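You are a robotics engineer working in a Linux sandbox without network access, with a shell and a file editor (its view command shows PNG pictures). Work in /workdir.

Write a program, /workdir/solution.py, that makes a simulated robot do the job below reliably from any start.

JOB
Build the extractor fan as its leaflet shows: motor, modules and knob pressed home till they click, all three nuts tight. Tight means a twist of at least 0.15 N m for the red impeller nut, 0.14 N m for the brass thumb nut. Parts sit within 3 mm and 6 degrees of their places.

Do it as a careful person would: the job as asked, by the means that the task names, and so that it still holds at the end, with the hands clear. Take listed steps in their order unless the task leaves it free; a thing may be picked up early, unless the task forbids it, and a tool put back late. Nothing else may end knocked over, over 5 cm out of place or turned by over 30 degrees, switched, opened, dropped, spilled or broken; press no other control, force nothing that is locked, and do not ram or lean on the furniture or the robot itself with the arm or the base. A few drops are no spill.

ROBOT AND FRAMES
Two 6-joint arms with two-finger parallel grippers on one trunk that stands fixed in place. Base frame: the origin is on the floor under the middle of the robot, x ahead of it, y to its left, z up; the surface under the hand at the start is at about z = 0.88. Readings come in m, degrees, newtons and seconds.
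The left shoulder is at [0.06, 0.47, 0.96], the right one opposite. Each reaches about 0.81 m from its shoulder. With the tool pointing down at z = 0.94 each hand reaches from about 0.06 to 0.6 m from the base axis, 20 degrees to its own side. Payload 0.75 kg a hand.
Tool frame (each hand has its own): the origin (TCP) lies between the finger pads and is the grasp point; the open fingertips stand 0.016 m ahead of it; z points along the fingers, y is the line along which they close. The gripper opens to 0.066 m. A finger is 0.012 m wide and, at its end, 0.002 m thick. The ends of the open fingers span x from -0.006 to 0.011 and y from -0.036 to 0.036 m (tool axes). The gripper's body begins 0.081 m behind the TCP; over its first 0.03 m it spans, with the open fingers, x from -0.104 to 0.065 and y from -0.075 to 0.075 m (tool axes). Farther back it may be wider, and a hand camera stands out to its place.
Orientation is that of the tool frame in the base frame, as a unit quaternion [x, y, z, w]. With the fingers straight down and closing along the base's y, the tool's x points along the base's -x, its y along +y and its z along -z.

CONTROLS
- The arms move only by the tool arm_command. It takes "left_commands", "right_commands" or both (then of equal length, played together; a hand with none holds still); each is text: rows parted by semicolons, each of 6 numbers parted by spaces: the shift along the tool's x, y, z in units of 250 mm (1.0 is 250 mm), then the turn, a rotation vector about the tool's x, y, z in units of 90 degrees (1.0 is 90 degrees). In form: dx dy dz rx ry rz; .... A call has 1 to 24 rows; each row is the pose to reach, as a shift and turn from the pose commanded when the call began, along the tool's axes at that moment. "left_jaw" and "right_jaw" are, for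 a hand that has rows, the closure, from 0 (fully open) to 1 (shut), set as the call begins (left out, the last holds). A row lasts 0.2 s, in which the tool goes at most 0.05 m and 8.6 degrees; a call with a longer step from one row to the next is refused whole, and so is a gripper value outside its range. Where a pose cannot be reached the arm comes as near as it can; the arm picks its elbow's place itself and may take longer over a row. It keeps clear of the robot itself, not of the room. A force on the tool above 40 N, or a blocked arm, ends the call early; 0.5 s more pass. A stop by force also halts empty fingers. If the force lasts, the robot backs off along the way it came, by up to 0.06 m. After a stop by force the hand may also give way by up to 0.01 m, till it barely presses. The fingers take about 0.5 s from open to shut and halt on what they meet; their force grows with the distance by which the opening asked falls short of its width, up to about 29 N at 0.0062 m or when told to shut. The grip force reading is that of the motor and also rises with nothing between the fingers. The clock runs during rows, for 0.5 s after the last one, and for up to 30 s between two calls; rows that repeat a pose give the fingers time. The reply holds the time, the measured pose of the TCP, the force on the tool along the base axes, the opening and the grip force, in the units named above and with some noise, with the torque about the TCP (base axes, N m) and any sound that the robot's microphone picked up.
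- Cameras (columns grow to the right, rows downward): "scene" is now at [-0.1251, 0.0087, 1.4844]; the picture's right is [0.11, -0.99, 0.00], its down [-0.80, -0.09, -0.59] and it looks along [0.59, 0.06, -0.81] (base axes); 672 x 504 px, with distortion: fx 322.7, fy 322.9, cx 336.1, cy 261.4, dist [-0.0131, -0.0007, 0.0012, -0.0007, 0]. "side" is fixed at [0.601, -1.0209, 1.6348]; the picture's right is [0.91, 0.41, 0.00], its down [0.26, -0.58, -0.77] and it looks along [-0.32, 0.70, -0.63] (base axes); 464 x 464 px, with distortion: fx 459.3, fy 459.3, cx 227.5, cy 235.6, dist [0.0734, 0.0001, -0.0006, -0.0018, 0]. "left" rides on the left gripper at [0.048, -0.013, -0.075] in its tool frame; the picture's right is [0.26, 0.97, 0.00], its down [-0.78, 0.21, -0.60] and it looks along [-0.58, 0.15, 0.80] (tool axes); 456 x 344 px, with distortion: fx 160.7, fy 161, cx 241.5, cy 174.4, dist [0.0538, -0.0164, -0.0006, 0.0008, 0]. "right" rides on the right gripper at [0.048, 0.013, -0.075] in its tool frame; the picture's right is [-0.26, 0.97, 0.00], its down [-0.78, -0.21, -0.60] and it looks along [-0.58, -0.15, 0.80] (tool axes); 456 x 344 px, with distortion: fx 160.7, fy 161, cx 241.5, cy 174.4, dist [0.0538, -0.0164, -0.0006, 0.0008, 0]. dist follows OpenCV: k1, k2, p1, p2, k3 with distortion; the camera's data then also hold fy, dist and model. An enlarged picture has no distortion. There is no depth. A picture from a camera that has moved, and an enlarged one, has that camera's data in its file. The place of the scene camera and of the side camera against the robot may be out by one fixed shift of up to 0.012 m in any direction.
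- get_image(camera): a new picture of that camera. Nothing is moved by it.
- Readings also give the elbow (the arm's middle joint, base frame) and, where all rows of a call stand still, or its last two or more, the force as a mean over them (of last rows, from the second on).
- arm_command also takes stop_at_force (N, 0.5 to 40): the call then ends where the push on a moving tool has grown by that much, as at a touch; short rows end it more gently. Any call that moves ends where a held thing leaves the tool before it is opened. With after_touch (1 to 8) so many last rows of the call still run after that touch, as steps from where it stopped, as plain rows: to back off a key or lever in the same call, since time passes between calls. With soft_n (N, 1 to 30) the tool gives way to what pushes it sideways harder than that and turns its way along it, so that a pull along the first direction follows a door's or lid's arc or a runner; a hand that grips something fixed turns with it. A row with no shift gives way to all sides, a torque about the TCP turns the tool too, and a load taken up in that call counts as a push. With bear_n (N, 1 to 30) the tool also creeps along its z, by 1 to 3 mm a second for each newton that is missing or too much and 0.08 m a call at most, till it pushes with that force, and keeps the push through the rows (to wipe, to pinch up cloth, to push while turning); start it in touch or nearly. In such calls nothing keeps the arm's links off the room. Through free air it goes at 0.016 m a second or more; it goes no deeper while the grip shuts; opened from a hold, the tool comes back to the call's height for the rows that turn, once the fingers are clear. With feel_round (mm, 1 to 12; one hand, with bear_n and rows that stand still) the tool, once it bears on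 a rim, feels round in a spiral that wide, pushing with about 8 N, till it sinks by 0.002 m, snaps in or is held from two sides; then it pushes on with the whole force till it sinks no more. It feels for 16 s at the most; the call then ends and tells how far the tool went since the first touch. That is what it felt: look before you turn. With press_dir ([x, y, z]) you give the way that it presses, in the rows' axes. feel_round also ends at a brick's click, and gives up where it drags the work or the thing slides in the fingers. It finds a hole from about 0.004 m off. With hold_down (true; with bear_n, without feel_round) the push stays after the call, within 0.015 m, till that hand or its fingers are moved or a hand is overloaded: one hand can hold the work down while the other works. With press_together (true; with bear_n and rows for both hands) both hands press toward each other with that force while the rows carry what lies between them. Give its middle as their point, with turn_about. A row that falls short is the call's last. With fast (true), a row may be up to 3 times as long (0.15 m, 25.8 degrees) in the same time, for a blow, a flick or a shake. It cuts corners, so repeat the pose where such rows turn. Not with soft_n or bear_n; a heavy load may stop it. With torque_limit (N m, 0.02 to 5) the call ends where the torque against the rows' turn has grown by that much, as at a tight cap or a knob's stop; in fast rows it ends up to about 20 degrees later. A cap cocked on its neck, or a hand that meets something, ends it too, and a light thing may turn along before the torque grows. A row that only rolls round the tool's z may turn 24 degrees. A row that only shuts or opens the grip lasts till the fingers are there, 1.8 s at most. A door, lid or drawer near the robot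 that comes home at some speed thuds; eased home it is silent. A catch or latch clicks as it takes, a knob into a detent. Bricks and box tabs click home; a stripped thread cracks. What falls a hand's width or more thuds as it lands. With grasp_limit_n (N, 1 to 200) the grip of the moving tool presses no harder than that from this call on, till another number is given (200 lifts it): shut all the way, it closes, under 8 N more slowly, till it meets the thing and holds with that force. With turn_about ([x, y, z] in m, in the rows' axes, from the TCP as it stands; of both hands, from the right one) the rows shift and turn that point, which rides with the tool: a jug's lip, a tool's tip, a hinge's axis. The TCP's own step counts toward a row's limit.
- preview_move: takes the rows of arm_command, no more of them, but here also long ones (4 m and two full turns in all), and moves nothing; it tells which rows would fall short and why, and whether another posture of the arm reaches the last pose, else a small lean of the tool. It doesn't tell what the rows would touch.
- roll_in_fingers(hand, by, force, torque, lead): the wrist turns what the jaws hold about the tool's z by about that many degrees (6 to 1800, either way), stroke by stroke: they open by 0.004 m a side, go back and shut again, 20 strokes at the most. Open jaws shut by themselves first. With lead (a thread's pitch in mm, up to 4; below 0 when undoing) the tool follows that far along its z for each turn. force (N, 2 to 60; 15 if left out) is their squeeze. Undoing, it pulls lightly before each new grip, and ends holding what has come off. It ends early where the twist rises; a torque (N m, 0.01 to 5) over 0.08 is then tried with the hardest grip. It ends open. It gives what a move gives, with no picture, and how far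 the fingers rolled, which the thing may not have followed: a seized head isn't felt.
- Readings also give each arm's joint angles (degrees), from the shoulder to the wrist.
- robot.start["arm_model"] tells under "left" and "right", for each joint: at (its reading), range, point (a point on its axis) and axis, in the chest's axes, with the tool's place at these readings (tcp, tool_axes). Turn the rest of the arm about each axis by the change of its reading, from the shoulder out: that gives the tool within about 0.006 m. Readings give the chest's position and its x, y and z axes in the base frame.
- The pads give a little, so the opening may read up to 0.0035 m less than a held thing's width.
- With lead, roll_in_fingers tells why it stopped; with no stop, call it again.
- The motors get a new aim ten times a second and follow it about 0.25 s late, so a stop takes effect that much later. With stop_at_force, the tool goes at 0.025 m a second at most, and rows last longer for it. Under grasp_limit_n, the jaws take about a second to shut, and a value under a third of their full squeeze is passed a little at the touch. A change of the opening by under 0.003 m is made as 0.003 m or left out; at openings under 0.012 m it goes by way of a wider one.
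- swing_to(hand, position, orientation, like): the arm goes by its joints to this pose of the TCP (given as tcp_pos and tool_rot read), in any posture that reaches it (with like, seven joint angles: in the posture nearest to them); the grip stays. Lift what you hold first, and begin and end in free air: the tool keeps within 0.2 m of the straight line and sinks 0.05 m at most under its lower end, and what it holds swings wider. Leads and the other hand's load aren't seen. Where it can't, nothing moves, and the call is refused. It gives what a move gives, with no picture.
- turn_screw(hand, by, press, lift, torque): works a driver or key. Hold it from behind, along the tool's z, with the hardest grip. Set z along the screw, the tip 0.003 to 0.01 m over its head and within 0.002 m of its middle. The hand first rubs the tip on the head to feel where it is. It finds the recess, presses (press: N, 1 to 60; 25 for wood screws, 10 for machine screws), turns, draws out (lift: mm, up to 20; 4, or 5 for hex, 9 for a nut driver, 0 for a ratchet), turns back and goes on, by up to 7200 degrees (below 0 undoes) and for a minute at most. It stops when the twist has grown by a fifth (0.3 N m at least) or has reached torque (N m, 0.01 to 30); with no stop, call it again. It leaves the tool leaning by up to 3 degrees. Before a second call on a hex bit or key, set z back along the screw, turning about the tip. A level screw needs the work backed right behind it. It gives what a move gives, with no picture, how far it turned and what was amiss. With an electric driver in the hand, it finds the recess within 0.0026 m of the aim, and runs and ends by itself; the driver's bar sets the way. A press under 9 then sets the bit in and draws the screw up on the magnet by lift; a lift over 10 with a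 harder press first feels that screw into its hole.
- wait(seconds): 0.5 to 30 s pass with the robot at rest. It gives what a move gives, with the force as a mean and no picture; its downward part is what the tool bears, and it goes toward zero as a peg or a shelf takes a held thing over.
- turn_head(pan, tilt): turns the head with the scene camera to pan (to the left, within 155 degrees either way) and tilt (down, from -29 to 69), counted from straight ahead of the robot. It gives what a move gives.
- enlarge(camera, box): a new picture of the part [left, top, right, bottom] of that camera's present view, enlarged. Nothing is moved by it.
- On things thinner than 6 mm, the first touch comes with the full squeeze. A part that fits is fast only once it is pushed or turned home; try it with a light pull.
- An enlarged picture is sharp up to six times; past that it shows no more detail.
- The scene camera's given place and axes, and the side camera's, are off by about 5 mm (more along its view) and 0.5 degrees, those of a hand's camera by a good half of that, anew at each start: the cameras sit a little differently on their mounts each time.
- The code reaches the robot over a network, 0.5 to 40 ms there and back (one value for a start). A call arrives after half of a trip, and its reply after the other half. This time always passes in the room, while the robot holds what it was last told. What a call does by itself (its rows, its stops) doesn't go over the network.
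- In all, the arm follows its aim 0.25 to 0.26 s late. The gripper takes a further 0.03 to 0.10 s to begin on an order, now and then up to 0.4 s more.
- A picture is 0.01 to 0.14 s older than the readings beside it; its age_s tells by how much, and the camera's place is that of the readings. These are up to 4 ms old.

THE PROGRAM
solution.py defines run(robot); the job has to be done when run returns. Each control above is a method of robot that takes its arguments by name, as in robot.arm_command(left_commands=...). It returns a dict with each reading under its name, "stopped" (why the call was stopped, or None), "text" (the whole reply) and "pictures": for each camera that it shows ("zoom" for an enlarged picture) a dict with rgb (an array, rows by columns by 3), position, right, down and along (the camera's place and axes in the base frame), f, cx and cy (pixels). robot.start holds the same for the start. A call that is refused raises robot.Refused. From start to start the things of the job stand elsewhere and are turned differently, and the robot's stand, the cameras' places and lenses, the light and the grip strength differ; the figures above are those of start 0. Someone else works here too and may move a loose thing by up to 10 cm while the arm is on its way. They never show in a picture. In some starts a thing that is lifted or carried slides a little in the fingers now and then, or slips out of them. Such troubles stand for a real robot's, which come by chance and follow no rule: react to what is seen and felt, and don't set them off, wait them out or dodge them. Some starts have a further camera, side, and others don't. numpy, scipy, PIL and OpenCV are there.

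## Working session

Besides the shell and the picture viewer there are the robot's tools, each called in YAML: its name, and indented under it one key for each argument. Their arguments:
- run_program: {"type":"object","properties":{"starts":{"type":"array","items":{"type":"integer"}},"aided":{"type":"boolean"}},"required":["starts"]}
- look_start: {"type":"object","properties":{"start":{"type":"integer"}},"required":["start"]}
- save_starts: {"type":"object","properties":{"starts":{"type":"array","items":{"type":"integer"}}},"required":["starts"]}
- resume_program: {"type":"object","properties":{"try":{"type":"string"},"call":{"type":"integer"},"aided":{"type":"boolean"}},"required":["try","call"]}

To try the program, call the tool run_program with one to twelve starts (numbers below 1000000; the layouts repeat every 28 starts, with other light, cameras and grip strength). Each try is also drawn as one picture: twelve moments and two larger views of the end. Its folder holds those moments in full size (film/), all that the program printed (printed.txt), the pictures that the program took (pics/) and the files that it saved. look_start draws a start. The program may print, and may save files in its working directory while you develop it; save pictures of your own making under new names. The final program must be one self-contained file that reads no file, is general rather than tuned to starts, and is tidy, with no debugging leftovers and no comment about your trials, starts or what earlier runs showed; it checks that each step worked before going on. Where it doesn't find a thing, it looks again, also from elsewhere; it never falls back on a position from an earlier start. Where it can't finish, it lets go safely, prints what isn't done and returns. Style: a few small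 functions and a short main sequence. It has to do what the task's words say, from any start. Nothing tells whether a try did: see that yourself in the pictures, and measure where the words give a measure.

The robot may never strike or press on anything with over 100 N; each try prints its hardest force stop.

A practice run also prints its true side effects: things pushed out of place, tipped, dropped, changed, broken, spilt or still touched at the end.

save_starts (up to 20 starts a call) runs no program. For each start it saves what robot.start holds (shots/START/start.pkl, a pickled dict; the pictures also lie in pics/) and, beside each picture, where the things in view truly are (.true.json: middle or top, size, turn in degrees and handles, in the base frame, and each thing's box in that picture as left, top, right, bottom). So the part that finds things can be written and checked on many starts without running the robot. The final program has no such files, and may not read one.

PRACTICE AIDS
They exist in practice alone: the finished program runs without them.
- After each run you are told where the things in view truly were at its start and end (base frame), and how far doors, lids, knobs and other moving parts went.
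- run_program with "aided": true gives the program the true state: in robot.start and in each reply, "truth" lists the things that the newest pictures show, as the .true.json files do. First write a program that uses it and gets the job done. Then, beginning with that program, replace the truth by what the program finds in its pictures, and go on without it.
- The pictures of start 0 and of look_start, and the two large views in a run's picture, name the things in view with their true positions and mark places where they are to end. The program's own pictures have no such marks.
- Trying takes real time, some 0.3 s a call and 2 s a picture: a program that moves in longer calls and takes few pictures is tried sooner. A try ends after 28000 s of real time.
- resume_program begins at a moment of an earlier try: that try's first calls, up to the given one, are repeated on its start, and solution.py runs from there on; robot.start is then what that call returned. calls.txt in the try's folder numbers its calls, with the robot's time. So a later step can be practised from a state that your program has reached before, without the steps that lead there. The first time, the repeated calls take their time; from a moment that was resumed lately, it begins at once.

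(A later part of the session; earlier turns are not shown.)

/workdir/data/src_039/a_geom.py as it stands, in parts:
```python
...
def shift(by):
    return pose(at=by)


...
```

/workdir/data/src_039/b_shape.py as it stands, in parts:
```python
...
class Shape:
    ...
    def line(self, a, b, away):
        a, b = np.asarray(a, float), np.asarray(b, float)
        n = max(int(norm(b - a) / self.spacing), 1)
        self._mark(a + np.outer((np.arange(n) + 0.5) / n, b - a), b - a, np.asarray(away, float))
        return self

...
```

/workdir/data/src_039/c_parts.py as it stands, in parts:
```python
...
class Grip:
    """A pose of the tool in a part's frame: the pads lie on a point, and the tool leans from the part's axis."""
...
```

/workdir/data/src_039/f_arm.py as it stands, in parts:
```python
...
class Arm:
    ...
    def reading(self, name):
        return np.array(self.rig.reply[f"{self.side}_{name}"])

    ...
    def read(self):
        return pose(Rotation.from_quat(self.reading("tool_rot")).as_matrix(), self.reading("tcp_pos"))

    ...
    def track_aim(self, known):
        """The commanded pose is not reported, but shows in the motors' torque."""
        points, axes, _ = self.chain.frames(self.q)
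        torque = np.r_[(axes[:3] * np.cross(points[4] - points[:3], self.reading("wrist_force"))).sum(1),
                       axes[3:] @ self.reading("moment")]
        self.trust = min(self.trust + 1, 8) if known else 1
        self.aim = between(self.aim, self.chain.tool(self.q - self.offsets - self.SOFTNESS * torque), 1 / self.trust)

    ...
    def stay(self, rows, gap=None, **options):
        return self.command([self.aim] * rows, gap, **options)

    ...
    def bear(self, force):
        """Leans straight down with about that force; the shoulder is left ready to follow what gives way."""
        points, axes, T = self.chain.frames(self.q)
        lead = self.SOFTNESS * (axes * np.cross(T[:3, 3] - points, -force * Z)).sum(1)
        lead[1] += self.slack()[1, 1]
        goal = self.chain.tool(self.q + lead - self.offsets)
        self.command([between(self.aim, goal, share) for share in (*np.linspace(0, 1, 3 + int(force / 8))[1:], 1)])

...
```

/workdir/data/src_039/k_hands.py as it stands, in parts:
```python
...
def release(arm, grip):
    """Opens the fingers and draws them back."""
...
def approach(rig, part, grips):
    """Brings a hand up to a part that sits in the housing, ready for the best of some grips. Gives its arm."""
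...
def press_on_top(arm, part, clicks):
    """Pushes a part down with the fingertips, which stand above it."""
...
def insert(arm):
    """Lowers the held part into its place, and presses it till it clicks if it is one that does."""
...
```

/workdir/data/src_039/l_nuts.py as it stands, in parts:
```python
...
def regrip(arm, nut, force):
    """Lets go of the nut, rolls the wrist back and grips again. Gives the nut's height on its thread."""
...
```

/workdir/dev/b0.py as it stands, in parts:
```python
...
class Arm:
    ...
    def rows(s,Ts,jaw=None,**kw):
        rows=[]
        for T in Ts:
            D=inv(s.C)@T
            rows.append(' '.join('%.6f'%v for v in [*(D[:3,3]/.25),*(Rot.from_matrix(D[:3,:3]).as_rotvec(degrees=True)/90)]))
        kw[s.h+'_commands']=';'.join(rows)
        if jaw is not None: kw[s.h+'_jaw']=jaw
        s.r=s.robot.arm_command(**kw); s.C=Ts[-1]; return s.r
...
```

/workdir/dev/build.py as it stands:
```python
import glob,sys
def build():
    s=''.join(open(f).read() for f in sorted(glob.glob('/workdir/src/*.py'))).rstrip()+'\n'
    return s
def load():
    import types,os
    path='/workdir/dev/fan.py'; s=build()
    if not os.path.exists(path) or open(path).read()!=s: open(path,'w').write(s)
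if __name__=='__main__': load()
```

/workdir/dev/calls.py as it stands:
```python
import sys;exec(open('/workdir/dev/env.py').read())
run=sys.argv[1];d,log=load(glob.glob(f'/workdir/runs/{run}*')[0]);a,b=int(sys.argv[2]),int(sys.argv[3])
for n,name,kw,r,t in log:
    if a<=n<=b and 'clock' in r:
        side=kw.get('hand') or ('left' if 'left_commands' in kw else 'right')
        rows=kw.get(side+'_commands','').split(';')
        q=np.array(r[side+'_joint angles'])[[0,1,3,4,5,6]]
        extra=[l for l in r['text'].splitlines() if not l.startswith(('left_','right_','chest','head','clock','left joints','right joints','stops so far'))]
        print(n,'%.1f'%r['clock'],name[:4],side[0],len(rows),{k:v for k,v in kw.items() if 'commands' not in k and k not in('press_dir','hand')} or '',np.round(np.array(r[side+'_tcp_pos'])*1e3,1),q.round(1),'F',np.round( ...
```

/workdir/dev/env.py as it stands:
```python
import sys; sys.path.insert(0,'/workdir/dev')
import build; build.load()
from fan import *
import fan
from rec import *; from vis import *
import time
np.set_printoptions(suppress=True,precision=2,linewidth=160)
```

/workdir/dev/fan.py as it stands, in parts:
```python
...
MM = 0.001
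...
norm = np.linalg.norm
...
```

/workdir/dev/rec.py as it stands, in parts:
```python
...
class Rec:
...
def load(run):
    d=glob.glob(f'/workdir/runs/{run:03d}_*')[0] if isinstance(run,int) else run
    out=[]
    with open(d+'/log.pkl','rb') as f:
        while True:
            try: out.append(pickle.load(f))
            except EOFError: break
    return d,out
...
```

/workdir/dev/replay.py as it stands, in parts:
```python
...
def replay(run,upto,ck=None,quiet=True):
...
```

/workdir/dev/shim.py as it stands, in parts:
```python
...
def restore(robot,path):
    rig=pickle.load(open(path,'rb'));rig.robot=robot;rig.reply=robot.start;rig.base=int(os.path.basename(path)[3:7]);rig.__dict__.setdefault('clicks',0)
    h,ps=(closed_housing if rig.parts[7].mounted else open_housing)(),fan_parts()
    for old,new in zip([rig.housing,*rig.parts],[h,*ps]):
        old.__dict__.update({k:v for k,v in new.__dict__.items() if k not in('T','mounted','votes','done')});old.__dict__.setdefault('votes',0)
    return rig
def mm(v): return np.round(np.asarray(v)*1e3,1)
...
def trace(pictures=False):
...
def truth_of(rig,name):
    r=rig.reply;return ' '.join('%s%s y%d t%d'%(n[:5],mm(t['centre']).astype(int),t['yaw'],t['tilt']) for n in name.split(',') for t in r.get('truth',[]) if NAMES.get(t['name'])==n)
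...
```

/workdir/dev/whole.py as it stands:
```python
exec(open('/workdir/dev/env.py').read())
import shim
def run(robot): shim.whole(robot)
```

```bash
cd /workdir && cat dev/tr.py; python dev/calls.py 039_start2 262 287 2>&1 | cut -c1-190; python dev/tr.py 039_start2 motor,red,housing,impeller 262 287 | cut -c1-220 | awk 'NR%2==1'
```

```text
"tr.py RUN part a b : true poses after the arm calls"
import sys;exec(open('/workdir/dev/env.py').read())
import rec
d,L=rec.load(glob.glob(f'/workdir/runs/{sys.argv[1]}*')[0])
for n,name,kw,r,t in L:
    if name[0]=='a' and int(sys.argv[3])<=n<=int(sys.argv[4]):
        s='left' if 'left_commands' in kw else 'right'
        print(n,*['%s y%d t%d'%((np.array(t['centre'])*1e3).astype(int),t['yaw'],t['tilt']) for w in sys.argv[2].split(',') for t in r.get('truth',[]) if w in t['name']],'F',np.round(r[s+'_wrist_force']).astype(int),r[s+'_moment'],'g%.1f'%(r[s+'_finger_gap']*1e3),*[l for l in r['text'].splitlines() if l.startswith('heard')])
263 303.5 arm_ l 4  [391.2  44.2 982.4] [52.3 38.8 46.3 -0.6 93.2 84. ] F [ 17. -21.   5.] M [ 0.25  0.06 -0.03] g22.5 
266 304.8 arm_ l 2  [391.1  43.4 978.6] [52.4 38.8 47.  -0.6 92.4 84.1] F [ 20. -24.   6.] M [ 0.29  0.11 -0.03] g22.5 
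267 306.5 arm_ l 6  [390.2  44.9 972.4] [52.4 37.2 51.1 -0.6 89.  83.9] F [ 18. -24.   7.] M [0.34 0.08 0.04] g22.5 ['heard: pop']
268 307.4 arm_ l 2 {'grasp_limit_n': 5, 'left_jaw': 1.0} [390.   44.9 972.4] [52.4 37.2 51.1 -0.6 89.  84. ] F [ 19. -23.   6.] M [0.24 0.18 0.  ] g23.1 
269 311.9 arm_ l 16 {'torque_limit': 0.1} [388.6  45.8 979.2] [ 52.5  37.1  49.9  -0.8  90.5 -35.6] F [ 6. -7.  2.] M [0.3  0.13 0.04] g23.1 
270 313.3 arm_ l 3 {'left_jaw': 0.48484848484848486} [388.4  45.8 980.5] [ 52.5  37.1  49.7  -0.8  90.8 -36. ] F [-8. 10. -5.] M [-0.08 -0.2   0.05] g34.0 
271 314.2 arm_ l 2  [387.3  46.1 979.9] [ 52.6  37.1  49.7  -0.8  91.  -36. ] F [-16.  20.  -6.] M [-0.28 -0.12 -0.01] g34.0 
272 315.1 arm_ l 2  [387.3  46.2 979.9] [ 52.6  37.4  49.3  -0.8  91.5 -36. ] F [-16.  23.  -8.] M [-0.33 -0.06 -0.02] g34.0 
273 316.1 arm_ l 2  [388.3  45.2 979. ] [ 52.6  37.8  48.7  -0.8  91.6 -36. ] F [-17.  23.  -8.] M [-0.32 -0.15 -0.03] g34.0 
274 318.4 arm_ l 9  [389.   45.1 977.6] [ 52.6  38.   48.7  -0.9  91.5 149.2] F [-11.  14.  -5.] M [-0.25 -0.18 -0.01] g34.0 
277 319.6 arm_ l 2  [390.4  43.3 972.8] [ 52.6  38.3  49.1  -0.9  90.5 149.2] F [ 3. -4.  7.] M [0.23 0.23 0.02] g34.0 
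278 320.5 arm_ l 2  [390.1  43.7 972.1] [ 52.6  38.3  49.2  -0.9  90.5 149.2] F [ 3. -3.  4.] M [-0.27 -0.13  0.02] g34.0 
279 321.6 arm_ l 3  [389.8  45.3 969.7] [ 52.5  38.3  49.7  -0.9  90.5 149.1] F [  8. -11.  -3.] M [-0.21 -0.24  0.05] g34.0 
280 322.6 arm_ l 2  [389.8  45.  971.6] [ 52.5  38.3  49.3  -0.9  90.8 149.1] F [-4.  2. -6.] M [-0.1  -0.11  0.05] g34.0 
281 323.5 arm_ l 2  [390.3  44.6 972.4] [ 52.5  38.3  49.2  -0.7  90.6 149. ] F [  8. -12.  -1.] M [0.33 0.11 0.06] g34.0 
282 325.6 arm_ l 6 {'grasp_limit_n': 20, 'left_jaw': 1.0} [391.   43.8 973.4] [ 52.4  38.   49.4  -0.7  90.2 149. ] F [ 13. -17.   0.] M [0.19 0.08 0.05] g22.7 
283 326.7 arm_ l 3  [390.7  43.  972.8] [ 52.5  38.1  49.5  -0.8  89.9 149. ] F [ 2. -4. 12.] M [-0.21  0.   -0.01] g22.7 
284 331.8 arm_ l 14 {'torque_limit': 0.09} [391.7  44.  971.4] [  52.4   38.2   49.5   -0.9   90.  -150.3] F [-10.  13.   1.] M [-0.3  -0.27  0.02] g22.7 
285 332.7 arm_ l 2  [391.5  44.2 971.6] [  52.4   38.2   49.5   -0.9   90.1 -150.5] F [-12.  16.   0.] M [-0.19 -0.29  0.03] g22.7 
286 334.0 arm_ l 3 {'left_jaw': 0.55} [391.2  44.2 971.6] [  52.4   38.2   49.5   -0.8   90.2 -150.5] F [-12.  15.  -7.] M [-0.19 -0.3   0.02] g29.6 
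287 335.3 arm_ r 3 {'right_jaw': 0.42272727272727273} [ 162.8 -395.7 1171.7] [ 37.8 -43.8 103.6  -1.3 110.9  -3.3] F [ 3.  3. -9.] M [ 0.14 -0.29 -0.04] g38.0 
263 [395  50 924] y-149 t0 [395  50 970] y-105 t1 [421  45 934] y-13 t0 [396  51 931] y174 t0 [395  50 970] y-105 t1 F [ 17 -21   5] [0.25, 0.06, -0.03] g22.5
267 [394  50 924] y-149 t0 [394  51 961] y-105 t1 [421  44 934] y-13 t0 [395  51 931] y173 t0 [394  51 961] y-105 t1 F [ 18 -24   7] [0.34, 0.08, 0.04] g22.5 heard: pop
269 [393  50 931] y110 t3 [392  51 968] y137 t3 [421  44 934] y-13 t0 [393  49 938] y73 t3 [392  51 968] y137 t3 F [ 6 -7  2] [0.3, 0.13, 0.04] g23.1
271 [394  51 925] y111 t0 [394  51 962] y138 t0 [421  45 934] y-13 t0 [394  49 932] y74 t0 [394  51 962] y138 t0 F [-16  20  -6] [-0.28, -0.12, -0.01] g34.0
273 [394  51 925] y111 t0 [394  51 962] y138 t0 [421  45 934] y-13 t0 [394  49 932] y74 t0 [394  51 962] y138 t0 F [-17  23  -8] [-0.32, -0.15, -0.03] g34.0
277 [394  51 925] y111 t0 [394  51 962] y138 t0 [421  45 934] y-13 t0 [394  49 932] y74 t0 [394  51 962] y138 t0 F [ 3 -4  7] [0.23, 0.23, 0.02] g34.0
279 [394  51 925] y111 t0 [394  51 962] y138 t0 [421  45 934] y-13 t0 [394  49 932] y74 t0 [394  51 962] y138 t0 F [  8 -11  -3] [-0.21, -0.24, 0.05] g34.0
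281 [394  51 925] y111 t0 [394  51 962] y138 t0 [421  45 934] y-13 t0 [394  49 932] y74 t0 [394  51 962] y138 t0 F [  8 -12  -1] [0.33, 0.11, 0.06] g34.0
283 [394  51 925] y111 t0 [394  50 961] y138 t0 [421  45 934] y-13 t0 [394  49 932] y74 t0 [394  50 961] y138 t0 F [ 2 -4 12] [-0.21, 0.0, -0.01] g22.7
285 [394  51 925] y92 t0 [394  51 961] y-160 t0 [421  44 934] y-13 t0 [393  49 932] y56 t0 [394  51 961] y-160 t0 F [-12  16   0] [-0.19, -0.29, 0.03] g22.7
287 [394  50 925] y92 t0 [394  50 961] y-160 t0 [421  44 934] y-13 t0 [394  49 932] y56 t0 [394  50 961] y-160 t0 F [ 3  3 -9] [0.14, -0.29, -0.04] g38.0
```

```bash
cd /workdir && python dev/calls.py 039_start2 301 311 2>&1 | cut -c1-170; python dev/tr.py 039_start2 motor,housing 304 310 | cut -c1-220; python dev/calls.py 039_start2 86 90 2>&1 | cut -c1-170;  grep -E " press " runs/039*/log.txt | sed 's/runs.039_start//;s/.log.txt//' | awk '{print}' | cut -c1-100 | grep -v "() at" | head -60
```

```text
301 349.2 arm_ l 4 {'left_jaw': 1.0} [392.7  40.6 998.6] [52.  28.4 62.3  0.7 75.3 -6. ] F [-4.  5.  0.] M [-0.06 -0.16  0.  ] g0.0 
302 350.3 arm_ l 3  [393.4  39.5 992. ] [52.  28.4 63.5  0.7 73.7 -6. ] F [ 2. -2.  7.] M [0.21 0.26 0.  ] g0.0 
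303 351.0 arm_ l 1  [392.6  41.1 995.4] [52.  28.4 62.7  0.7 75.1 -6. ] F [-14.  17.  -6.] M [-0.27 -0.15  0.  ] g0.0 
304 352.1 arm_ l 3  [394.2  40.9 992.4] [52.  28.4 63.3  0.3 74.1 -6. ] F [ 4. -3.  6.] M [0.18 0.29 0.01] g0.0 
305 353.7 arm_ l 5  [394.   40.1 986. ] [52.  28.5 64.6  0.5 72.6 -6.3] F [-3.  4.  6.] M [-0.08 -0.12  0.01] g0.0 
306 355.0 arm_ l 4  [394.1  40.2 985.5] [51.9 28.5 64.6  0.5 72.5 -6.3] F [-3.  5. 19.] M [-0.1   0.04 -0.03] g0.0 
307 356.5 arm_ l 5  [394.3  40.6 984.3] [51.9 28.5 64.8  0.5 72.5 -6.3] F [-4.  4. 28.] M [ 0.03 -0.07  0.01] g0.0 
308 358.6 arm_ l 6  [393.9  40.5 984.9] [52.  28.5 64.7  0.5 72.6 -6.3] F [-6.  7. -2.] M [-0.11 -0.19  0.01] g0.0 ['stopped in row 6 (left hand): the force on the tool p
309 360.0 arm_ l 6  [393.8  40.5 985. ] [52.  28.3 65.   0.5 72.4 -6.3] F [-7.  7. -2.] M [-0.15 -0.16 -0.01] g0.0 ['stopped in row 5 (left hand): the force on the tool p
310 361.1 arm_ l 3  [391.8  41.5 998.8] [52.1 28.3 62.3  0.5 75.7 -6.1] F [-8. 11. -7.] M [-0.15 -0.32 -0.01] g0.0 
311 362.3 arm_ l 3 {'left_jaw': 0.8939393939393939} [391.7  41.6 998.8] [52.1 28.3 62.3  0.5 75.8 -6.1] F [-7. 10. -7.] M [-0.2  -0.26 -0.01] g6.1 
304 [394  50 925] y92 t0 [421  44 934] y-13 t0 F [ 4 -3  6] [0.18, 0.29, 0.01] g0.0
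305 [394  50 925] y92 t0 [421  44 934] y-13 t0 F [-3  4  6] [-0.08, -0.12, 0.01] g0.0
306 [394  50 925] y92 t0 [421  44 934] y-13 t0 F [-3  5 19] [-0.1, 0.04, -0.03] g0.0
307 [394  50 924] y92 t0 [421  44 934] y-13 t0 F [-4  4 28] [0.03, -0.07, 0.01] g0.0
308 [394  50 924] y92 t0 [421  44 934] y-13 t0 F [-6  7 -2] [-0.11, -0.19, 0.01] g0.0
309 [394  50 924] y92 t0 [421  44 934] y-13 t0 F [-7  7 -2] [-0.15, -0.16, -0.01] g0.0
310 [394  50 924] y92 t0 [421  44 934] y-13 t0 F [-8 11 -7] [-0.15, -0.32, -0.01] g0.0
86 80.2 arm_ r 1  [406.5   4.8 970.3] [  56.3   51.6   25.4   -7.1   96.3 -143.9] F [-11. -16.  -8.] M [ 0.19 -0.2   0.07] g1.5 
87 81.6 arm_ r 4  [406.8   5.6 955.2] [  56.3   51.    29.5   -7.1   93.2 -143.6] F [22. 33.  6.] M [-0.39  0.1   0.01] g1.5 
88 83.1 arm_ r 4  [406.8   4.7 946.3] [  56.2   49.9   33.2   -7.    90.6 -143.3] F [12. 18.  6.] M [-0.32  0.22 -0.02] g1.5 ['stopped in row 4 (right hand): the force on
89 84.4 arm_ r 4  [406.6   4.8 949.6] [  56.3   50.    32.4   -7.    91.2 -143.3] F [-16. -26.  -7.] M [ 0.09 -0.17  0.03] g1.5 
90 85.6 arm_ r 3  [405.8   4.3 964.7] [  56.3   50.8   28.    -7.    94.8 -143.5] F [-18. -28.  -9.] M [ 0.24 -0.23  0.01] g1.5 
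0:#121 116 press 1 ((12, 20),) at [331.8  49.  920.9] F [-4. -8. 19.] clicks 1
0:#423 516 press 2 ((12, 20),) at [368.8 -98.7 938.1] F [-3. -1. 26.] clicks 2
0:#475 582 press 3 ((12, 20),) at [ 287.7 -105.7  935.6] F [-0. -1. 27.] clicks 3
0:#512 627 press 4 ((12, 20),) at [ 328.5 -110.1  952.3] F [-7. 12. 27.] clicks 4
0:#843 1079 press 5 ((12, 20),) at [362.2 -94.9 984.3] F [-3. -3. 27.] clicks 5
10:#133 142 press 1 ((12, 20),) at [331.4  48.4 919.9] F [-12.  14.  17.] clicks 1
10:#420 522 press 2 ((12, 20),) at [368.5 -24.6 939.9] F [ 2. -4.  5.] clicks 2
10:#472 588 press 3 ((12, 20),) at [288.2 -31.2 935. ] F [ -5. -10.  16.] clicks 3
10:#505 625 press 4 ((12, 20),) at [327.5 -37.9 938. ] F [-6.  9. 24.] clicks 4
10:#909 1155 press 5 ((12, 20),) at [319.1 -44.  987. ] F [ -5. -11.  24.] clicks 5
2:#172 193 press 1 ((12, 20),) at [392.1  51.5 920.3] F [ 1. -3. 32.] clicks 1
3:#214 238 press 1 ((12, 20),) at [379.7 -11.9 920. ] F [-11. -16.  14.] clicks 1
3:#509 638 press 2 ((12, 20),) at [ 391.  -138.5  936.5] F [ 4.  5. 32.] clicks 2
3:#561 709 press 3 ((12, 20),) at [ 308.  -147.2  934.8] F [ 4.  5. 28.] clicks 3
3:#614 776 press 4 ((12, 20),) at [ 350.5 -149.3  949.4] F [ 4.  5. 30.] clicks 4
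3:#956 1246 press 5 ((12, 20),) at [ 350.2 -151.7  993.1] F [-0.  1. 29.] clicks 5
4:#119 116 press 1 ((12, 20),) at [435.2 -60.1 918.4] F [ -8. -10.  29.] clicks 1
4:#458 569 press 2 ((12, 20),) at [ 543.9 -115.3  940.4] F [-0.  0. 28.] clicks 2
4:#520 652 press 3 ((12, 20),) at [ 571.2 -193.7  938.1] F [ 3.  2. 31.] clicks 3
4:#573 723 press 4 ((12, 20),) at [ 563.7 -152.9  953.1] F [-15. -12.  21.] clicks 4
4:#936 1243 press 5 ((12, 20),) at [ 491.8 -162.5  988.3] F [10.  4. 23.] clicks 5
6:#170 170 press 1 ((12, 20),) at [430.4  -5.6 918.7] F [ 4.  6. 35.] clicks 1
6:#464 545 press 2 ((12, 20),) at [ 484.  -189.1  939.3] F [-8. -6. 26.] clicks 2
6:#518 616 press 3 ((12, 20),) at [ 403.1 -200.2  935.9] F [-5. -3. 12.] clicks 3
6:#569 684 press 4 ((12, 20),) at [ 446.  -205.2  948.8] F [ 6.  4. 30.] clicks 4
6:#907 1147 press 5 ((12, 20),) at [ 441.7 -199.7  983.3] F [ 7.  3. 29.] clicks 5
7:#133 138 press 1 ((12, 20),) at [324.7  12.9 918.3] F [  7. -13.  25.] clicks 1
7:#454 558 press 2 ((12, 20),) at [409.2  33.6 939.5] F [-7.  9. 25.] clicks 2
7:#531 669 press 3 ((12, 20),) at [390.6 -47.3 938.2] F [ 4.  6. 31.] clicks 3
7:#563 704 press 4 ((12, 20),) at [405.3  -9.  952.7] F [  6. -10.  19.] clicks 4
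7:#893 1164 press 5 ((12, 20),) at [ 377.6 -142.1  986.4] F [ 2.  2. 30.] clicks 5
8:#155 168 press 1 ((12, 20),) at [459.3 -23.2 920. ] F [ 8.  7. 23.] clicks 1
8:#441 553 press 2 ((12, 20),) at [ 555.5 -137.3  938.2] F [-1. -1. 17.] clicks 2
8:#513 652 press 3 ((12, 20),) at [ 537.4 -218.2  936.9] F [-7. -4. 14.] clicks 3
8:#562 719 press 4 ((12, 20),) at [ 550.5 -187.1  951.7] F [-13.  -6.  24.] clicks 4
8:#920 1237 press 5 ((12, 20),) at [ 493.8 -301.4  989.9] F [-5. -2. 25.] clicks 5
```

```bash
cd /workdir && sed -i "s#glob.glob(f'/workdir/runs/{sys.argv\[1\]}\*')\[0\]#f'/workdir/runs/{sys.argv[1]}'#" dev/tr.py dev/calls.py; for s in 0 4 7 8; do echo == $s; grep -v -E "settle|housing (left|right|None)" runs/039_start$s/log.txt | grep -B2 -A6 "heard: pop" | grep -v PRINT | cut -c1-120; done
```

```text
== 0
#266 297 regrip h 5.9 sc 0.78 gap 23.1 clicks 1 red n[331 -28 959] y-55 t0 housi[331 -55 934] y-89 t0
#276 312 regrip h 4.7 sc 0.72 gap 23.0 clicks 1 red n[330 -27 958] y7 t0 housi[331 -54 934] y-89 t0
#278   > ['heard: pop']
#279 318 TROUBLE screw something popped out while the red nut was turned 0.72
#281   > ['heard: snap']
#291 330 look_from_above right at [329 -26 958] q [47.  6. 95. 28. 55. 36.]
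   rec red nut 0.60
#292 330 inspect red nut [328 -26 955] up [0.01 0.   1.  ] v4.3 err [-1 -1 -2] t0 m1 [('r', array([0.62, 0.6 ]))]
== 4
#230 253 place_seen 0.79 [ 0.4 -0.6 20. ] mm [-0.4  0.2  0. ] deg
#241 272 regrip h 6.7 sc 0.65 gap 23.2 clicks 1 red n[ 473 -176  960] y-91 t0 housi[ 500 -170  934] y11 t0
#243   > ['heard: pop']
#244 278 TROUBLE screw something popped out while the red nut was turned 0.65
#246   > ['heard: snap']
#254 290 look_from_above right at [ 478 -169  960] q [36. 16. 73. -0. 75. 60.]
   rec red nut 0.44
#255 290 inspect red nut [ 479 -169  958] up [ 0. -0.  1.] v6.0 err [6 7 0] t0 m1 [('r', array([0.57, 0.44]))]
== 7
#276 312 regrip h 6.1 sc 0.67 gap 22.9 clicks 1 red n[324  22 959] y78 t0 housi[350  14 934] y-18 t0
#284 325 regrip h 4.9 sc 0.66 gap 22.9 clicks 1 red n[324  22 958] y139 t0 housi[350  14 934] y-18 t0
#286   > ['heard: pop']
#287 332 TROUBLE screw something popped out while the red nut was turned 0.66
#288   > ['heard: snap']
#300 345 look_from_above left at [324  19 958] q [-72.   6.  95.  29.  54.  35.]
   rec red nut 0.47
#301 345 inspect red nut [325  18 955] up [ 0.   -0.01  1.  ] v5.8 err [ 1 -4 -1] t0 m1 [('l', array([0.62, 0.47]))]
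== 8
#302 351 regrip h 6.0 sc 0.71 gap 22.8 clicks 1 red n[ 474 -151  959] y85 t0 housi[ 498 -163  934] y-25 t0
#310 364 regrip h 5.1 sc 0.72 gap 22.8 clicks 1 red n[ 474 -151  958] y144 t0 housi[ 498 -162  934] y-25 t0
#312   > ['heard: pop']
#313 370 TROUBLE screw something popped out while the red nut was turned 0.72
#315   > ['heard: snap']
#325 382 look_from_above right at [ 471 -145  959] q [ 26.   6.  95.  28.  54. -54.]
   rec red nut 0.37
#326 382 inspect red nut [ 472 -145  956] up [0. 0. 1.] v4.7 err [-2  6  0] t0 m1 [('r', array([0.66, 0.37]))]
```

```bash
cd /workdir && python dev/calls.py 039_start2 169 173 2>&1 | cut -c1-170; python dev/tr.py 039_start2 motor 169 173; python - <<'E'
exec(open('/workdir/dev/env.py').read())
import rec
d,L=rec.load('/workdir/runs/039_start2')
print(L[308][3]['text'][:700])
for n in (173,262,271,305,306,307,308,310,356):
    print(n,[(t['name'],t['centre'],{k:v for k,v in t.items() if 'top' in k or 'z' in k.split('_')}) for t in L[n][3].get('truth',[]) if 'motor' in t['name'] or 'red' in t['name']])
E
```

```text
169 188.4 arm_ l 5  [393.6  43.2 927.3] [52.4 39.9 55.  -1.1 83.8 24.2] F [ 18. -22.   2.] M [0.29 0.13 0.08] g42.6 
170 189.7 arm_ l 4  [393.5  42.9 921.2] [52.4 39.9 56.1 -1.1 82.5 24.2] F [ 13. -18.   1.] M [ 0.26  0.16 -0.03] g42.6 
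171 191.0 arm_ l 4  [393.9  43.1 920.1] [52.3 39.8 56.3 -1.  82.2 24.2] F [-9. 10. 19.] M [-0.03 -0.16  0.01] g42.6 
172 192.6 arm_ l 5  [394.3  43.  918.8] [52.3 40.  56.3 -1.  82.1 24.3] F [ 1. -3. 32.] M [0.22 0.19 0.12] g42.6 ['heard: snap']
173 194.1 arm_ l 5  [393.7  42.9 919.8] [52.4 39.9 56.3 -1.1 82.2 24.4] F [ 0. -0.  3.] M [-0.04  0.06 -0.01] g42.6 
169 [394  50 931] y-149 t0 F [ 18 -22   2] [0.29, 0.13, 0.08] g42.6
170 [394  50 925] y-149 t1 F [ 13 -18   1] [0.26, 0.16, -0.03] g42.6
171 [394  50 925] y-149 t1 F [-9 10 19] [-0.03, -0.16, 0.01] g42.6
172 [394  50 924] y-149 t0 F [ 1 -3 32] [0.22, 0.19, 0.12] g42.6 heard: snap
173 [394  50 924] y-149 t0 F [0 0 3] [-0.04, 0.06, -0.01] g42.6
clock: 358.6
left_tcp_pos: [0.3939, 0.0405, 0.9849]
left_tool_rot: [0.482, 0.867, -0.052, 0.113]
left_wrist_force: [-5.5, 7.4, -1.9]
left_moment: [-0.11, -0.19, 0.01]
left_finger_gap: 0.0
left_gripper_force: 0.0
left_joint angles: [52.0, 28.5, 0.0, 64.7, 0.5, 72.6, -6.3]
left_elbow: [0.1799, 0.3159, 1.195]
right_tcp_pos: [0.1627, -0.3957, 1.1718]
right_tool_rot: [-0.345, 0.935, 0.013, 0.082]
right_wrist_force: [2.3, -2.1, -0.6]
right_moment: [0.08, 0.0, 0.1]
right_finger_gap: 0.038
right_gripper_force: 0.2
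right_joint angles: [38.3, -43.9, 0.0, 103.6, -1.6, 110.9, -3.0]
right_elbow: [-0.0689, -0.5719, 1.218]
left joints allow a turn about the tool's z of: [160.0, -180.0]
chest position: [0.0
173 [('fan motor', [0.394, 0.05, 0.924], {'foot_top_z': [0.893, 0.955]}), ('red impeller nut', [0.362, -0.219, 0.897], {'foot_top_z': [0.889, 0.905]})]
262 [('fan motor', [0.395, 0.05, 0.924], {'foot_top_z': [0.893, 0.955]}), ('red impeller nut', [0.396, 0.052, 0.979], {'foot_top_z': [0.97, 0.987]})]
271 [('fan motor', [0.394, 0.051, 0.925], {'foot_top_z': [0.894, 0.956]}), ('red impeller nut', [0.394, 0.051, 0.962], {'foot_top_z': [0.954, 0.97]})]
305 [('fan motor', [0.394, 0.05, 0.925], {'foot_top_z': [0.894, 0.956]}), ('red impeller nut', [0.394, 0.05, 0.96], {'foot_top_z': [0.952, 0.969]})]
306 [('fan motor', [0.394, 0.05, 0.925], {'foot_top_z': [0.894, 0.956]}), ('red impeller nut', [0.394, 0.05, 0.96], {'foot_top_z': [0.952, 0.968]})]
307 [('fan motor', [0.394, 0.05, 0.924], {'foot_top_z': [0.893, 0.955]}), ('red impeller nut', [0.394, 0.05, 0.959], {'foot_top_z': [0.951, 0.967]})]
308 [('fan motor', [0.394, 0.05, 0.924], {'foot_top_z': [0.893, 0.955]}), ('red impeller nut', [0.394, 0.05, 0.959], {'foot_top_z': [0.951, 0.967]})]
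310 [('fan motor', [0.394, 0.05, 0.924], {'foot_top_z': [0.893, 0.955]}), ('red impeller nut', [0.394, 0.05, 0.959], {'foot_top_z': [0.951, 0.967]})]
356 [('fan motor', [0.394, 0.051, 0.924], {'foot_top_z': [0.893, 0.955]}), ('red impeller nut', [0.394, 0.051, 0.959], {'foot_top_z': [0.951, 0.967]})]
```

```bash
cd /workdir && cat > dev/mkck.py <<'E'
"mkck.py RUN_START upto [from ck]: replays and saves a checkpoint at that call"
import sys;sys.path.insert(0,'/workdir/dev')
from replay import *
import pickle
run,n=sys.argv[1],int(sys.argv[2])
cks=[int(os.path.basename(f)[3:7]) for f in glob.glob(f'/workdir/runs/{run}/ck_????.pkl')]
rig=replay(run,n,max([c for c in cks if c<=n],default=None));rig.robot=None
pickle.dump(rig,open(f'/workdir/runs/{run}/ck_{n:04d}r.pkl','wb'));print('saved',[(a.side,a.held and a.held.name) for a in rig.arms],rig.clicks)
E
python dev/mkck.py 039_start2 310; cat > solution.py <<'E'
exec(open('/workdir/dev/env.py').read())
import shim
from shim import log
def run(robot):
    robot=Rec(robot);shim.trace();rig=shim.restore(robot,'/workdir/runs/039_start2/ck_0310r.pkl');nut=rig.parts[3];arm=rig.arms[0]
    arm.track_aim(False)
    def t(tag): print(tag,shim.truth_of(rig,'motor,red nut,housing'),rig.clicks,arm.reading('wrist_force').round())
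    arm=fan.approach(rig,nut,nut.grips[:1]);t('approach')
    fan.regrip(arm,nut,20);t('grip')
    T=arm.T
    arm.line(shift(6*MM*Z)@T,0.1);t('lift')
    arm.line(T,0.1);t('down')
    for f in (12,18,22): arm.bear(f);t('bear%d'%f)
    arm.line(arm.T)
    arm.line(shift(6*MM*Z)@T,0.1);t('lift')
    arm.line(T,0.1);t('down')
E
```

```text
something popped out while the red nut was turned; trying again
something has popped out and does not click in again; trying again
saved [('left', None), ('right', None)] 0
```

resume_program:
  try: "039_start2"
  call: 310
  aided: true

```text
start 2: the program ran to its end; ended at 384 s after 16 calls; force stops 4, the hardest at 40 N; side effects: xf wheel is still touched; xf spinner is still touched; picture: runs/040_start2/film.png
truly, at the start (base frame, m): fan housing middle [0.421, 0.045, 0.934], turned -13.0 degrees; grey duct ring middle [0.477, -0.155, 0.913], turned -90.0 degrees; black impeller middle [0.451, -0.276, 0.903], turned 85.0 degrees; fan cover middle [0.483, 0.349, 0.921], turned 12.0 degrees; fan motor middle [0.352, -0.101, 0.911], turned -1.0 degrees; red impeller nut middle [0.362, -0.219, 0.897], turned 86.0 degrees; blue timer module middle [0.487, 0.155, 0.931], turned -90.0 degrees; green humidity module middle [0.518, -0.07, 0.898], turned -38.0 degrees; yellow capacitor middle [0.336, 0.318, 0.899], turned 84.0 degrees; brass thumb nut middle [0.33, -0.336, 0.895], turned -83.0 degrees; blue timer knob middle [0.369, -0.284, 0.896], turned -3.0 degrees; fan parts board middle [0.432, 0.01, 0.884], turned -90.0 degrees; tooth mug middle [0.594, 0.165, 0.928], turned 0.0 degrees; toothbrush middle [0.571, -0.035, 0.888], turned -92.0 degrees; toothbrush middle [0.604, -0.025, 0.888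], turned -88.0 degrees; dental retainer middle [0.595, -0.197, 0.885], turned 2.0 degrees
truly, at the end (base frame, m): fan housing middle [0.42, 0.045, 0.934], turned -13.0 degrees; grey duct ring middle [0.394, 0.05, 0.917], turned -12.0 degrees; black impeller middle [0.393, 0.048, 0.942], turned 56.0 degrees; fan cover middle [0.483, 0.35, 0.921], turned 12.0 degrees; fan motor middle [0.394, 0.049, 0.935], turned 93.0 degrees; red impeller nut middle [0.393, 0.05, 0.97], turned -157.0 degrees; blue timer module middle [0.487, 0.155, 0.931], turned -90.0 degrees; green humidity module middle [0.518, -0.07, 0.898], turned -38.0 degrees; yellow capacitor middle [0.336, 0.318, 0.899], turned 84.0 degrees; brass thumb nut middle [0.33, -0.336, 0.895], turned -83.0 degrees; brass thumb nut middle [0.562, -0.21, 0.89], turned -158.0 degrees; blue timer knob middle [0.369, -0.284, 0.896], turned -3.0 degrees; fan parts board middle [0.432, 0.01, 0.884], turned -90.0 degrees; toothbrush middle [0.571, -0.035, 0.888], turned -92.0 degrees; tooth mug middle [0.594, 0.165, 0.928], turned 0.0 degrees; toothbrush middle [0.604, -0.025, 0.888], turned -88.0 degrees
truly, parts that move: ultraviolet steriliser start button slides from 0 (shut) to 3 (open) mm: -0 at the start, -0 to -0 on the way, -0 at the end; counter top left drawer slides from 0 (shut) to 391 (open) mm: 0 at the start, 0 to 0 on the way, 0 at the end; ultrasonic cleaner start button slides from 0 (shut) to 3 (open) mm: -0 at the start, -0 to -0 on the way, -0 at the end; sensor soap dispenser power button slides from 0 (shut) to 3 (open) mm: -0 at the start, -0 to -0 on the way, -0 at the end
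approach motor[394  50 924] y92 t0 red n[394  50 959] y-160 t0 housi[421  44 934] y-13 t0 0 [-19.  24. -10.]
grip motor[394  50 924] y92 t0 red n[394  50 959] y-160 t0 housi[421  44 934] y-13 t0 0 [ 11. -15.   0.]
lift motor[394  51 929] y92 t0 red n[394  51 964] y-160 t0 housi[421  45 934] y-13 t0 0 [-17.  23.  -9.]
down motor[394  50 925] y92 t0 red n[394  50 961] y-160 t0 housi[421  44 934] y-13 t0 0 [ 5. -4.  6.]
bear12 motor[394  50 925] y93 t0 red n[394  50 960] y-157 t0 housi[421  44 934] y-13 t0 0 [-4.  6. 17.]
bear18 motor[394  50 924] y93 t0 red n[394  50 959] y-157 t0 housi[421  45 934] y-13 t0 1 [ 3. -5. 29.]
bear22 motor[394  50 924] y93 t0 red n[394  50 959] y-157 t0 housi[421  45 934] y-13 t0 0 [-15.  21.  19.]
lift motor[393  50 940] y93 t1 red n[393  50 975] y-157 t1 housi[420  45 934] y-13 t0 0 [  0.  -1. -11.]
down motor[394  49 935] y93 t1 red n[393  50 970] y-157 t1 housi[420  45 934] y-13 t0 0 [ 16. -22.   1.]
```

```bash
cd /workdir && cp dev/whole.py solution.py; sed -n 1,68p src/e_kin.py; python - <<'E'
exec(open('/workdir/dev/env.py').read())
import rec
for d in sorted(glob.glob('/workdir/runs/03[89]_*')):
    _,L=rec.load(d);rows=[]
    for n,name,kw,r,t in L:
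        if name=='arm_command' and 'clock' in r:
            s='left' if 'left_commands' in kw else 'right';F=np.array(r[s+'_wrist_force'])
            if abs(F[2])<12: rows.append((r[s+'_joint angles'][3],norm(F)))
    a=np.array(rows);print(d[-7:],' '.join('%d:%4.0f'%(lo,a[(a[:,0]>=lo)&(a[:,0]<lo+10),1].max(initial=0)) for lo in range(20,110,10)))
E
```

```text
# ---------------------------------------------------------------- arm kinematics

TOOL_AXES = np.array([[0.0, 0, 1], [0, 1, 0], [-1, 0, 0]])


class Chain:
    """The six joints of an arm: waist, shoulder, elbow, forearm roll, wrist pitch and wrist roll."""

    LOW = np.array([-170, -80, 32, -120, 14, -168])
    HIGH = np.array([170, 62, 160, 120, 122, 168])

    def __init__(self, model, chest):
        points = np.array(model["point"]) + chest
        self.shoulder = points[1]
        self.upper = norm(points[3] - points[1])
        self.fore = norm(points[5] - points[3])
        self.hand = norm(np.array(model["tcp"]) + chest - points[5])
        self.crook = 90 - np.degrees(np.arcsin((points[3] - points[1])[2] / self.upper)) - model["at"][1]

    def frames(self, q):
        """A point on each joint's axis, the axes, and the pose of the tool."""
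        links = (0 * X, self.upper * rot(self.crook * Y) @ Z, self.fore * X, 0 * X, self.hand * X, 0 * X)
        turn, at, points, axes = np.eye(3), self.shoulder, [], []
        for axis, value, link in zip((Z, Y, Y, X, Y, X), q - [0, 0, 90, 0, 0, 0], links):
            points.append(at)
            axes.append(turn @ axis)
            turn = turn @ rot(axis * value)
            at = at + turn @ link
        return np.array(points), np.array(axes), pose(turn @ TOOL_AXES, at)

    def tool(self, q):
        return self.frames(q)[2]

    def jacobian(self, q, point=None):
        """Degrees of turn and metres of travel at the point, for a degree of each joint."""
        points, axes, T = self.frames(q)
        point = T[:3, 3] if point is None else point
        return np.hstack([axes, np.radians(np.cross(axes, point - points))]).T

    def joints(self, T):
        """The joint angles for one pose or a stack of poses; out of reach, the arm is stretched."""
        w = T[..., :3, 3] - self.hand * T[..., :3, 2] - self.shoulder
        waist, span = np.arctan2(w[..., 1], w[..., 0]), norm(w, axis=-1)
        rise = np.arcsin(w[..., 2] / span)
        a, b = self.upper, self.fore
        upper = rise + np.arccos(np.clip((a * a + span ** 2 - b * b) / (2 * a * span), -1, 1))
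        fore = rise - np.arccos(np.clip((b * b + span ** 2 - a * a) / (2 * b * span), -1, 1))
        c, s, cf, sf = np.cos(waist), np.sin(waist), np.cos(fore), np.sin(fore)
        back = np.stack([c * cf, s * cf, sf, -s, c, 0 * c, -c * sf, -s * sf, cf], -1).reshape(*c.shape, 3, 3)
        m = back @ T[..., :3, :3] @ TOOL_AXES.T
        q = np.degrees(np.stack([
            waist, np.pi / 2 - upper, upper - fore, np.arctan2(m[..., 1, 0], -m[..., 2, 0]),
            np.arccos(m[..., 0, 0].clip(-1, 1)), np.arctan2(m[..., 0, 1], m[..., 0, 2])], -1))
        return q + np.array([0, -1, 1, 0, 0, 0]) * self.crook

    def margin(self, T):
        """Degrees by which the joints stay inside their useful range."""
        q = self.joints(T)
        return np.minimum(q - self.LOW, self.HIGH - q).min(-1)

    def reaching(self, T):
        """The pose, leaned towards the shoulder as far as it takes to get there."""
        axis = toward(heading(T[:3, 3] - self.shoulder) - 90)
        poses = np.array([turn_about(T[:3, 3], axis * lean) @ T for lean in range(0, 50, 2)])
        q = self.joints(poses)
        return poses[np.argmax((q[:, 2] > self.LOW[2] - 4) & (q[:, 4] < self.HIGH[4]))]


_start1 20:   0 30:  25 40:   0 50:   0 60:  20 70:   8 80:  21 90:  11 100:  14
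start12 20:   0 30:  32 40:  38 50:  32 60:  28 70:  24 80:  21 90:  19 100:  15
_start5 20:   0 30:  29 40:  35 50:  30 60:  27 70:  25 80:  21 90:  19 100:  14
_start9 20:   0 30:   0 40:  33 50:  31 60:  28 70:  20 80:  21 90:  20 100:  16
_start0 20:  29 30:  31 40:  37 50:  33 60:  26 70:  25 80:  18 90:  19 100:  15
start10 20:   0 30:  38 40:  36 50:  33 60:  27 70:  23 80:  20 90:  18 100:  15
_start2 20:  40 30:  40 40:  35 50:  34 60:  26 70:  25 80:  20 90:  17 100:  14
_start3 20:   0 30:  37 40:  35 50:  30 60:  25 70:  22 80:  20 90:  16 100:  18
_start4 20:   0 30:  30 40:  36 50:  31 60:  27 70:  26 80:  22 90:  16 100:  13
_start6 20:   0 30:  31 40:  34 50:  30 60:  26 70:  19 80:  20 90:  17 100:  16
_start7 20:   0 30:  38 40:  37 50:  33 60:  28 70:  24 80:  19 90:  21 100:  16
_start8 20:   0 30:  37 40:  36 50:  32 60:  27 70:  22 80:  22 90:  20 100:  15
```

```bash
cd /workdir && cat > solution.py <<'E'
exec(open('/workdir/dev/env.py').read())
import shim
from shim import log
def run(robot):
    robot=Rec(robot);shim.trace();rig=shim.restore(robot,'/workdir/runs/039_start2/ck_0310r.pkl');nut=rig.parts[3];arm=rig.arms[0]
    arm.track_aim(False)
    def t(tag): print(tag,shim.truth_of(rig,'motor'),rig.clicks,arm.reading('wrist_force').round(),shim.mm(arm.T[:3,3]))
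    def press(arm,clicks,forces=(12,16,19,21,23,23)):
        for f in forces:
            if rig.clicks<clicks: arm.bear(f);t('bear%d'%f)
        if rig.clicks<clicks: arm.stay(15);t('stay')
    fan.press=press
    arm.stay(15);t('wait')
    arm=fan.approach(rig,nut,[Grip((0,0,23),0,0,0)]);t('approach')
    fan.press_on_top(arm,nut,1);t('after')
    if rig.clicks<1:
        arm.stay(4,0.034)
        fan.regrip(arm,nut,20);t('grip');arm.stay(10);t('stay')
        press(arm,1,(4,8,12,15,18,20))
E
```

```text
(no output)
```

resume_program:
  try: "039_start2"
  call: 310
  aided: true

```text
start 2: the program ran to its end; ended at 417 s after 38 calls; force stops 1, the hardest at 40 N; side effects: xf wheel is still touched; xf spinner is still touched; picture: runs/041_start2/film.png
truly, at the start (base frame, m): fan housing middle [0.421, 0.045, 0.934], turned -13.0 degrees; grey duct ring middle [0.477, -0.155, 0.913], turned -90.0 degrees; black impeller middle [0.451, -0.276, 0.903], turned 85.0 degrees; fan cover middle [0.483, 0.349, 0.921], turned 12.0 degrees; fan motor middle [0.352, -0.101, 0.911], turned -1.0 degrees; red impeller nut middle [0.362, -0.219, 0.897], turned 86.0 degrees; blue timer module middle [0.487, 0.155, 0.931], turned -90.0 degrees; green humidity module middle [0.518, -0.07, 0.898], turned -38.0 degrees; yellow capacitor middle [0.336, 0.318, 0.899], turned 84.0 degrees; brass thumb nut middle [0.33, -0.336, 0.895], turned -83.0 degrees; blue timer knob middle [0.369, -0.284, 0.896], turned -3.0 degrees; fan parts board middle [0.432, 0.01, 0.884], turned -90.0 degrees; tooth mug middle [0.594, 0.165, 0.928], turned 0.0 degrees; toothbrush middle [0.571, -0.035, 0.888], turned -92.0 degrees; toothbrush middle [0.604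, -0.025, 0.888], turned -88.0 degrees; dental retainer middle [0.595, -0.197, 0.885], turned 2.0 degrees
truly, at the end (base frame, m): fan housing middle [0.421, 0.044, 0.934], turned -13.0 degrees; grey duct ring middle [0.394, 0.05, 0.917], turned -12.0 degrees; black impeller middle [0.393, 0.049, 0.931], turned 56.0 degrees; fan cover middle [0.483, 0.35, 0.921], turned 12.0 degrees; fan motor middle [0.394, 0.05, 0.924], turned 93.0 degrees; red impeller nut middle [0.394, 0.05, 0.959], turned -157.0 degrees; blue timer module middle [0.487, 0.155, 0.931], turned -90.0 degrees; green humidity module middle [0.518, -0.07, 0.898], turned -38.0 degrees; yellow capacitor middle [0.336, 0.318, 0.899], turned 84.0 degrees; brass thumb nut middle [0.33, -0.336, 0.895], turned -83.0 degrees; brass thumb nut middle [0.562, -0.21, 0.89], turned -158.0 degrees; blue timer knob middle [0.369, -0.284, 0.896], turned -3.0 degrees; fan parts board middle [0.432, 0.01, 0.884], turned -90.0 degrees; toothbrush middle [0.571, -0.035, 0.888], turned -92.0 degrees; toothbrush middle [0.604, -0.025, 0.888], turned -88.0 degrees; tooth mug middle [0.594, 0.165, 0.928], turned 0.0 degrees
wait motor[394  50 924] y92 t0 0 [-8. 10. -6.] [389.5  50.3 998.8]
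approach motor[394  50 924] y92 t0 0 [-18.  25. -12.] [ 388.2   58.1 1021.1]
bear12 motor[394  50 924] y92 t0 0 [ 6. -8. 25.] [387.   60.4 983.1]
bear16 motor[394  50 924] y92 t0 0 [ 10. -10.  33.] [387.4  60.3 983. ]
bear19 motor[394  50 924] y92 t0 0 [ 0. -1. 29.] [387.3  60.4 982.9]
bear21 motor[394  50 924] y92 t0 0 [-16.  21.  18.] [387.2  60.6 983. ]
bear23 motor[394  50 924] y92 t0 0 [-2.  2. 30.] [387.4  60.3 982.8]
bear23 motor[394  50 924] y92 t0 0 [-17.  22.  18.] [387.2  60.4 982.9]
stay motor[394  50 924] y92 t0 0 [-17.  21.  20.] [387.1  60.6 982.9]
after motor[394  50 924] y92 t0 0 [-8. 12. -9.] [386.2  60.7 999.7]
grip motor[394  50 924] y92 t0 0 [ 18. -25.   4.] [387.9  52.6 971.9]
stay motor[394  50 924] y92 t0 0 [ 18. -25.   4.] [387.9  52.7 971.9]
bear4 motor[394  50 924] y92 t0 0 [ 12. -15.  19.] [388.4  52.4 971.2]
bear8 motor[394  50 924] y92 t0 0 [-13.  17.   6.] [388.3  52.5 971. ]
bear12 motor[394  50 924] y92 t0 0 [  8. -11.  26.] [388.6  52.3 970.4]
bear15 motor[394  50 924] y93 t0 0 [-13.  18.  13.] [388.4  52.3 968.2]
bear18 motor[394  50 924] y93 t0 0 [-4.  6. 18.] [388.8  52.4 960.8]
bear20 motor[394  50 924] y93 t0 0 [ 6. -7. 33.] [389.1  52.2 960.6]
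stay motor[394  50 924] y93 t0 0 [-7.  9.  0.] [388.6  52.1 961.3]
```

```bash
cd /workdir && cat > solution.py <<'E'
exec(open('/workdir/dev/env.py').read())
import shim
from shim import log
def run(robot):
    robot=Rec(robot);shim.trace();rig=shim.restore(robot,'/workdir/runs/039_start2/ck_0310r.pkl');nut=rig.parts[3];arm=rig.arms[0]
    arm.track_aim(False)
    def t(tag): print(tag,shim.truth_of(rig,'motor'),rig.clicks,arm.reading('wrist_force').round(),shim.mm(arm.T[:3,3]))
    def press(arm,clicks,forces=(8,12,16,19,21,23)):
        for f in forces:
            if rig.clicks<clicks: arm.bear(f);t('bear%d'%f)
    fan.press=press
    arm=fan.approach(rig,nut,nut.grips[:1])
    fan.regrip(arm,nut,20);T=arm.T
    arm.line(shift(5*MM*Z)@T,0.1);t('lift')
    arm.line(T,0.1);t('down')
    fan.release(arm,nut.grips[0])
    fan.press_on_top(arm,nut,1);t('after')
E
```

```text
(no output)
```

resume_program:
  try: "039_start2"
  call: 310
  aided: true

```text
start 2: the program ran to its end; ended at 397 s after 28 calls; force stops 1, the hardest at 40 N; side effects: none; picture: runs/042_start2/film.png
truly, at the start (base frame, m): fan housing middle [0.421, 0.045, 0.934], turned -13.0 degrees; grey duct ring middle [0.477, -0.155, 0.913], turned -90.0 degrees; black impeller middle [0.451, -0.276, 0.903], turned 85.0 degrees; fan cover middle [0.483, 0.349, 0.921], turned 12.0 degrees; fan motor middle [0.352, -0.101, 0.911], turned -1.0 degrees; red impeller nut middle [0.362, -0.219, 0.897], turned 86.0 degrees; blue timer module middle [0.487, 0.155, 0.931], turned -90.0 degrees; green humidity module middle [0.518, -0.07, 0.898], turned -38.0 degrees; yellow capacitor middle [0.336, 0.318, 0.899], turned 84.0 degrees; brass thumb nut middle [0.33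, -0.336, 0.895], turned -83.0 degrees; blue timer knob middle [0.369, -0.284, 0.896], turned -3.0 degrees; fan parts board middle [0.432, 0.01, 0.884], turned -90.0 degrees; tooth mug middle [0.594, 0.165, 0.928], turned 0.0 degrees; toothbrush middle [0.571, -0.035, 0.888], turned -92.0 degrees; toothbrush middle [0.604, -0.025, 0.888], turned -88.0 degrees; dental retainer middle [0.595, -0.197, 0.885], turned 2.0 degrees
truly, at the end (base frame, m): fan housing middle [0.42, 0.045, 0.934], turned -13.0 degrees; grey duct ring middle [0.394, 0.05, 0.917], turned -12.0 degrees; black impeller middle [0.394, 0.05, 0.932], turned 51.0 degrees; fan cover middle [0.483, 0.35, 0.921], turned 12.0 degrees; fan motor middle [0.394, 0.051, 0.925], turned 89.0 degrees; red impeller nut middle [0.394, 0.051, 0.961], turned -165.0 degrees; blue timer module middle [0.487, 0.155, 0.931], turned -90.0 degrees; green humidity module middle [0.518, -0.07, 0.898], turned -38.0 degrees; yellow capacitor middle [0.336, 0.318, 0.899], turned 84.0 degrees; brass thumb nut middle [0.33, -0.336, 0.895], turned -83.0 degrees; brass thumb nut middle [0.562, -0.21, 0.89], turned -158.0 degrees; blue timer knob middle [0.369, -0.284, 0.896], turned -3.0 degrees; fan parts board middle [0.432, 0.01, 0.884], turned -90.0 degrees; toothbrush middle [0.571, -0.035, 0.888], turned -92.0 degrees; tooth mug middle [0.594, 0.165, 0.928], turned 0.0 degrees; toothbrush middle [0.604, -0.025, 0.888], turned -88.0 degrees
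lift motor[393  51 928] y92 t0 0 [ 7. -9.  5.] [387.5  52.8 976.7]
down motor[394  50 925] y92 t0 0 [ 18. -24.   5.] [387.9  52.2 973.6]
bear8 motor[394  50 925] y92 t0 0 [-7. 10. 11.] [386.3  61.1 984.3]
bear12 motor[394  50 925] y92 t0 0 [-8. 11. 15.] [386.5  61.1 984.1]
bear16 motor[394  50 924] y92 t0 0 [ 2. -2. 26.] [386.7  60.9 983.1]
bear19 motor[394  50 924] y92 t0 0 [ 6. -6. 32.] [386.9  60.9 983. ]
bear21 motor[394  50 924] y92 t0 0 [-13.  18.  22.] [386.8  60.8 982.9]
bear23 motor[395  50 925] y92 t2 0 [-5.  7. -1.] [385.7  60.2 985. ]
after motor[394  51 925] y89 t0 0 [-17.  22.  -9.] [ 387.5   62.6 1000.3]
```

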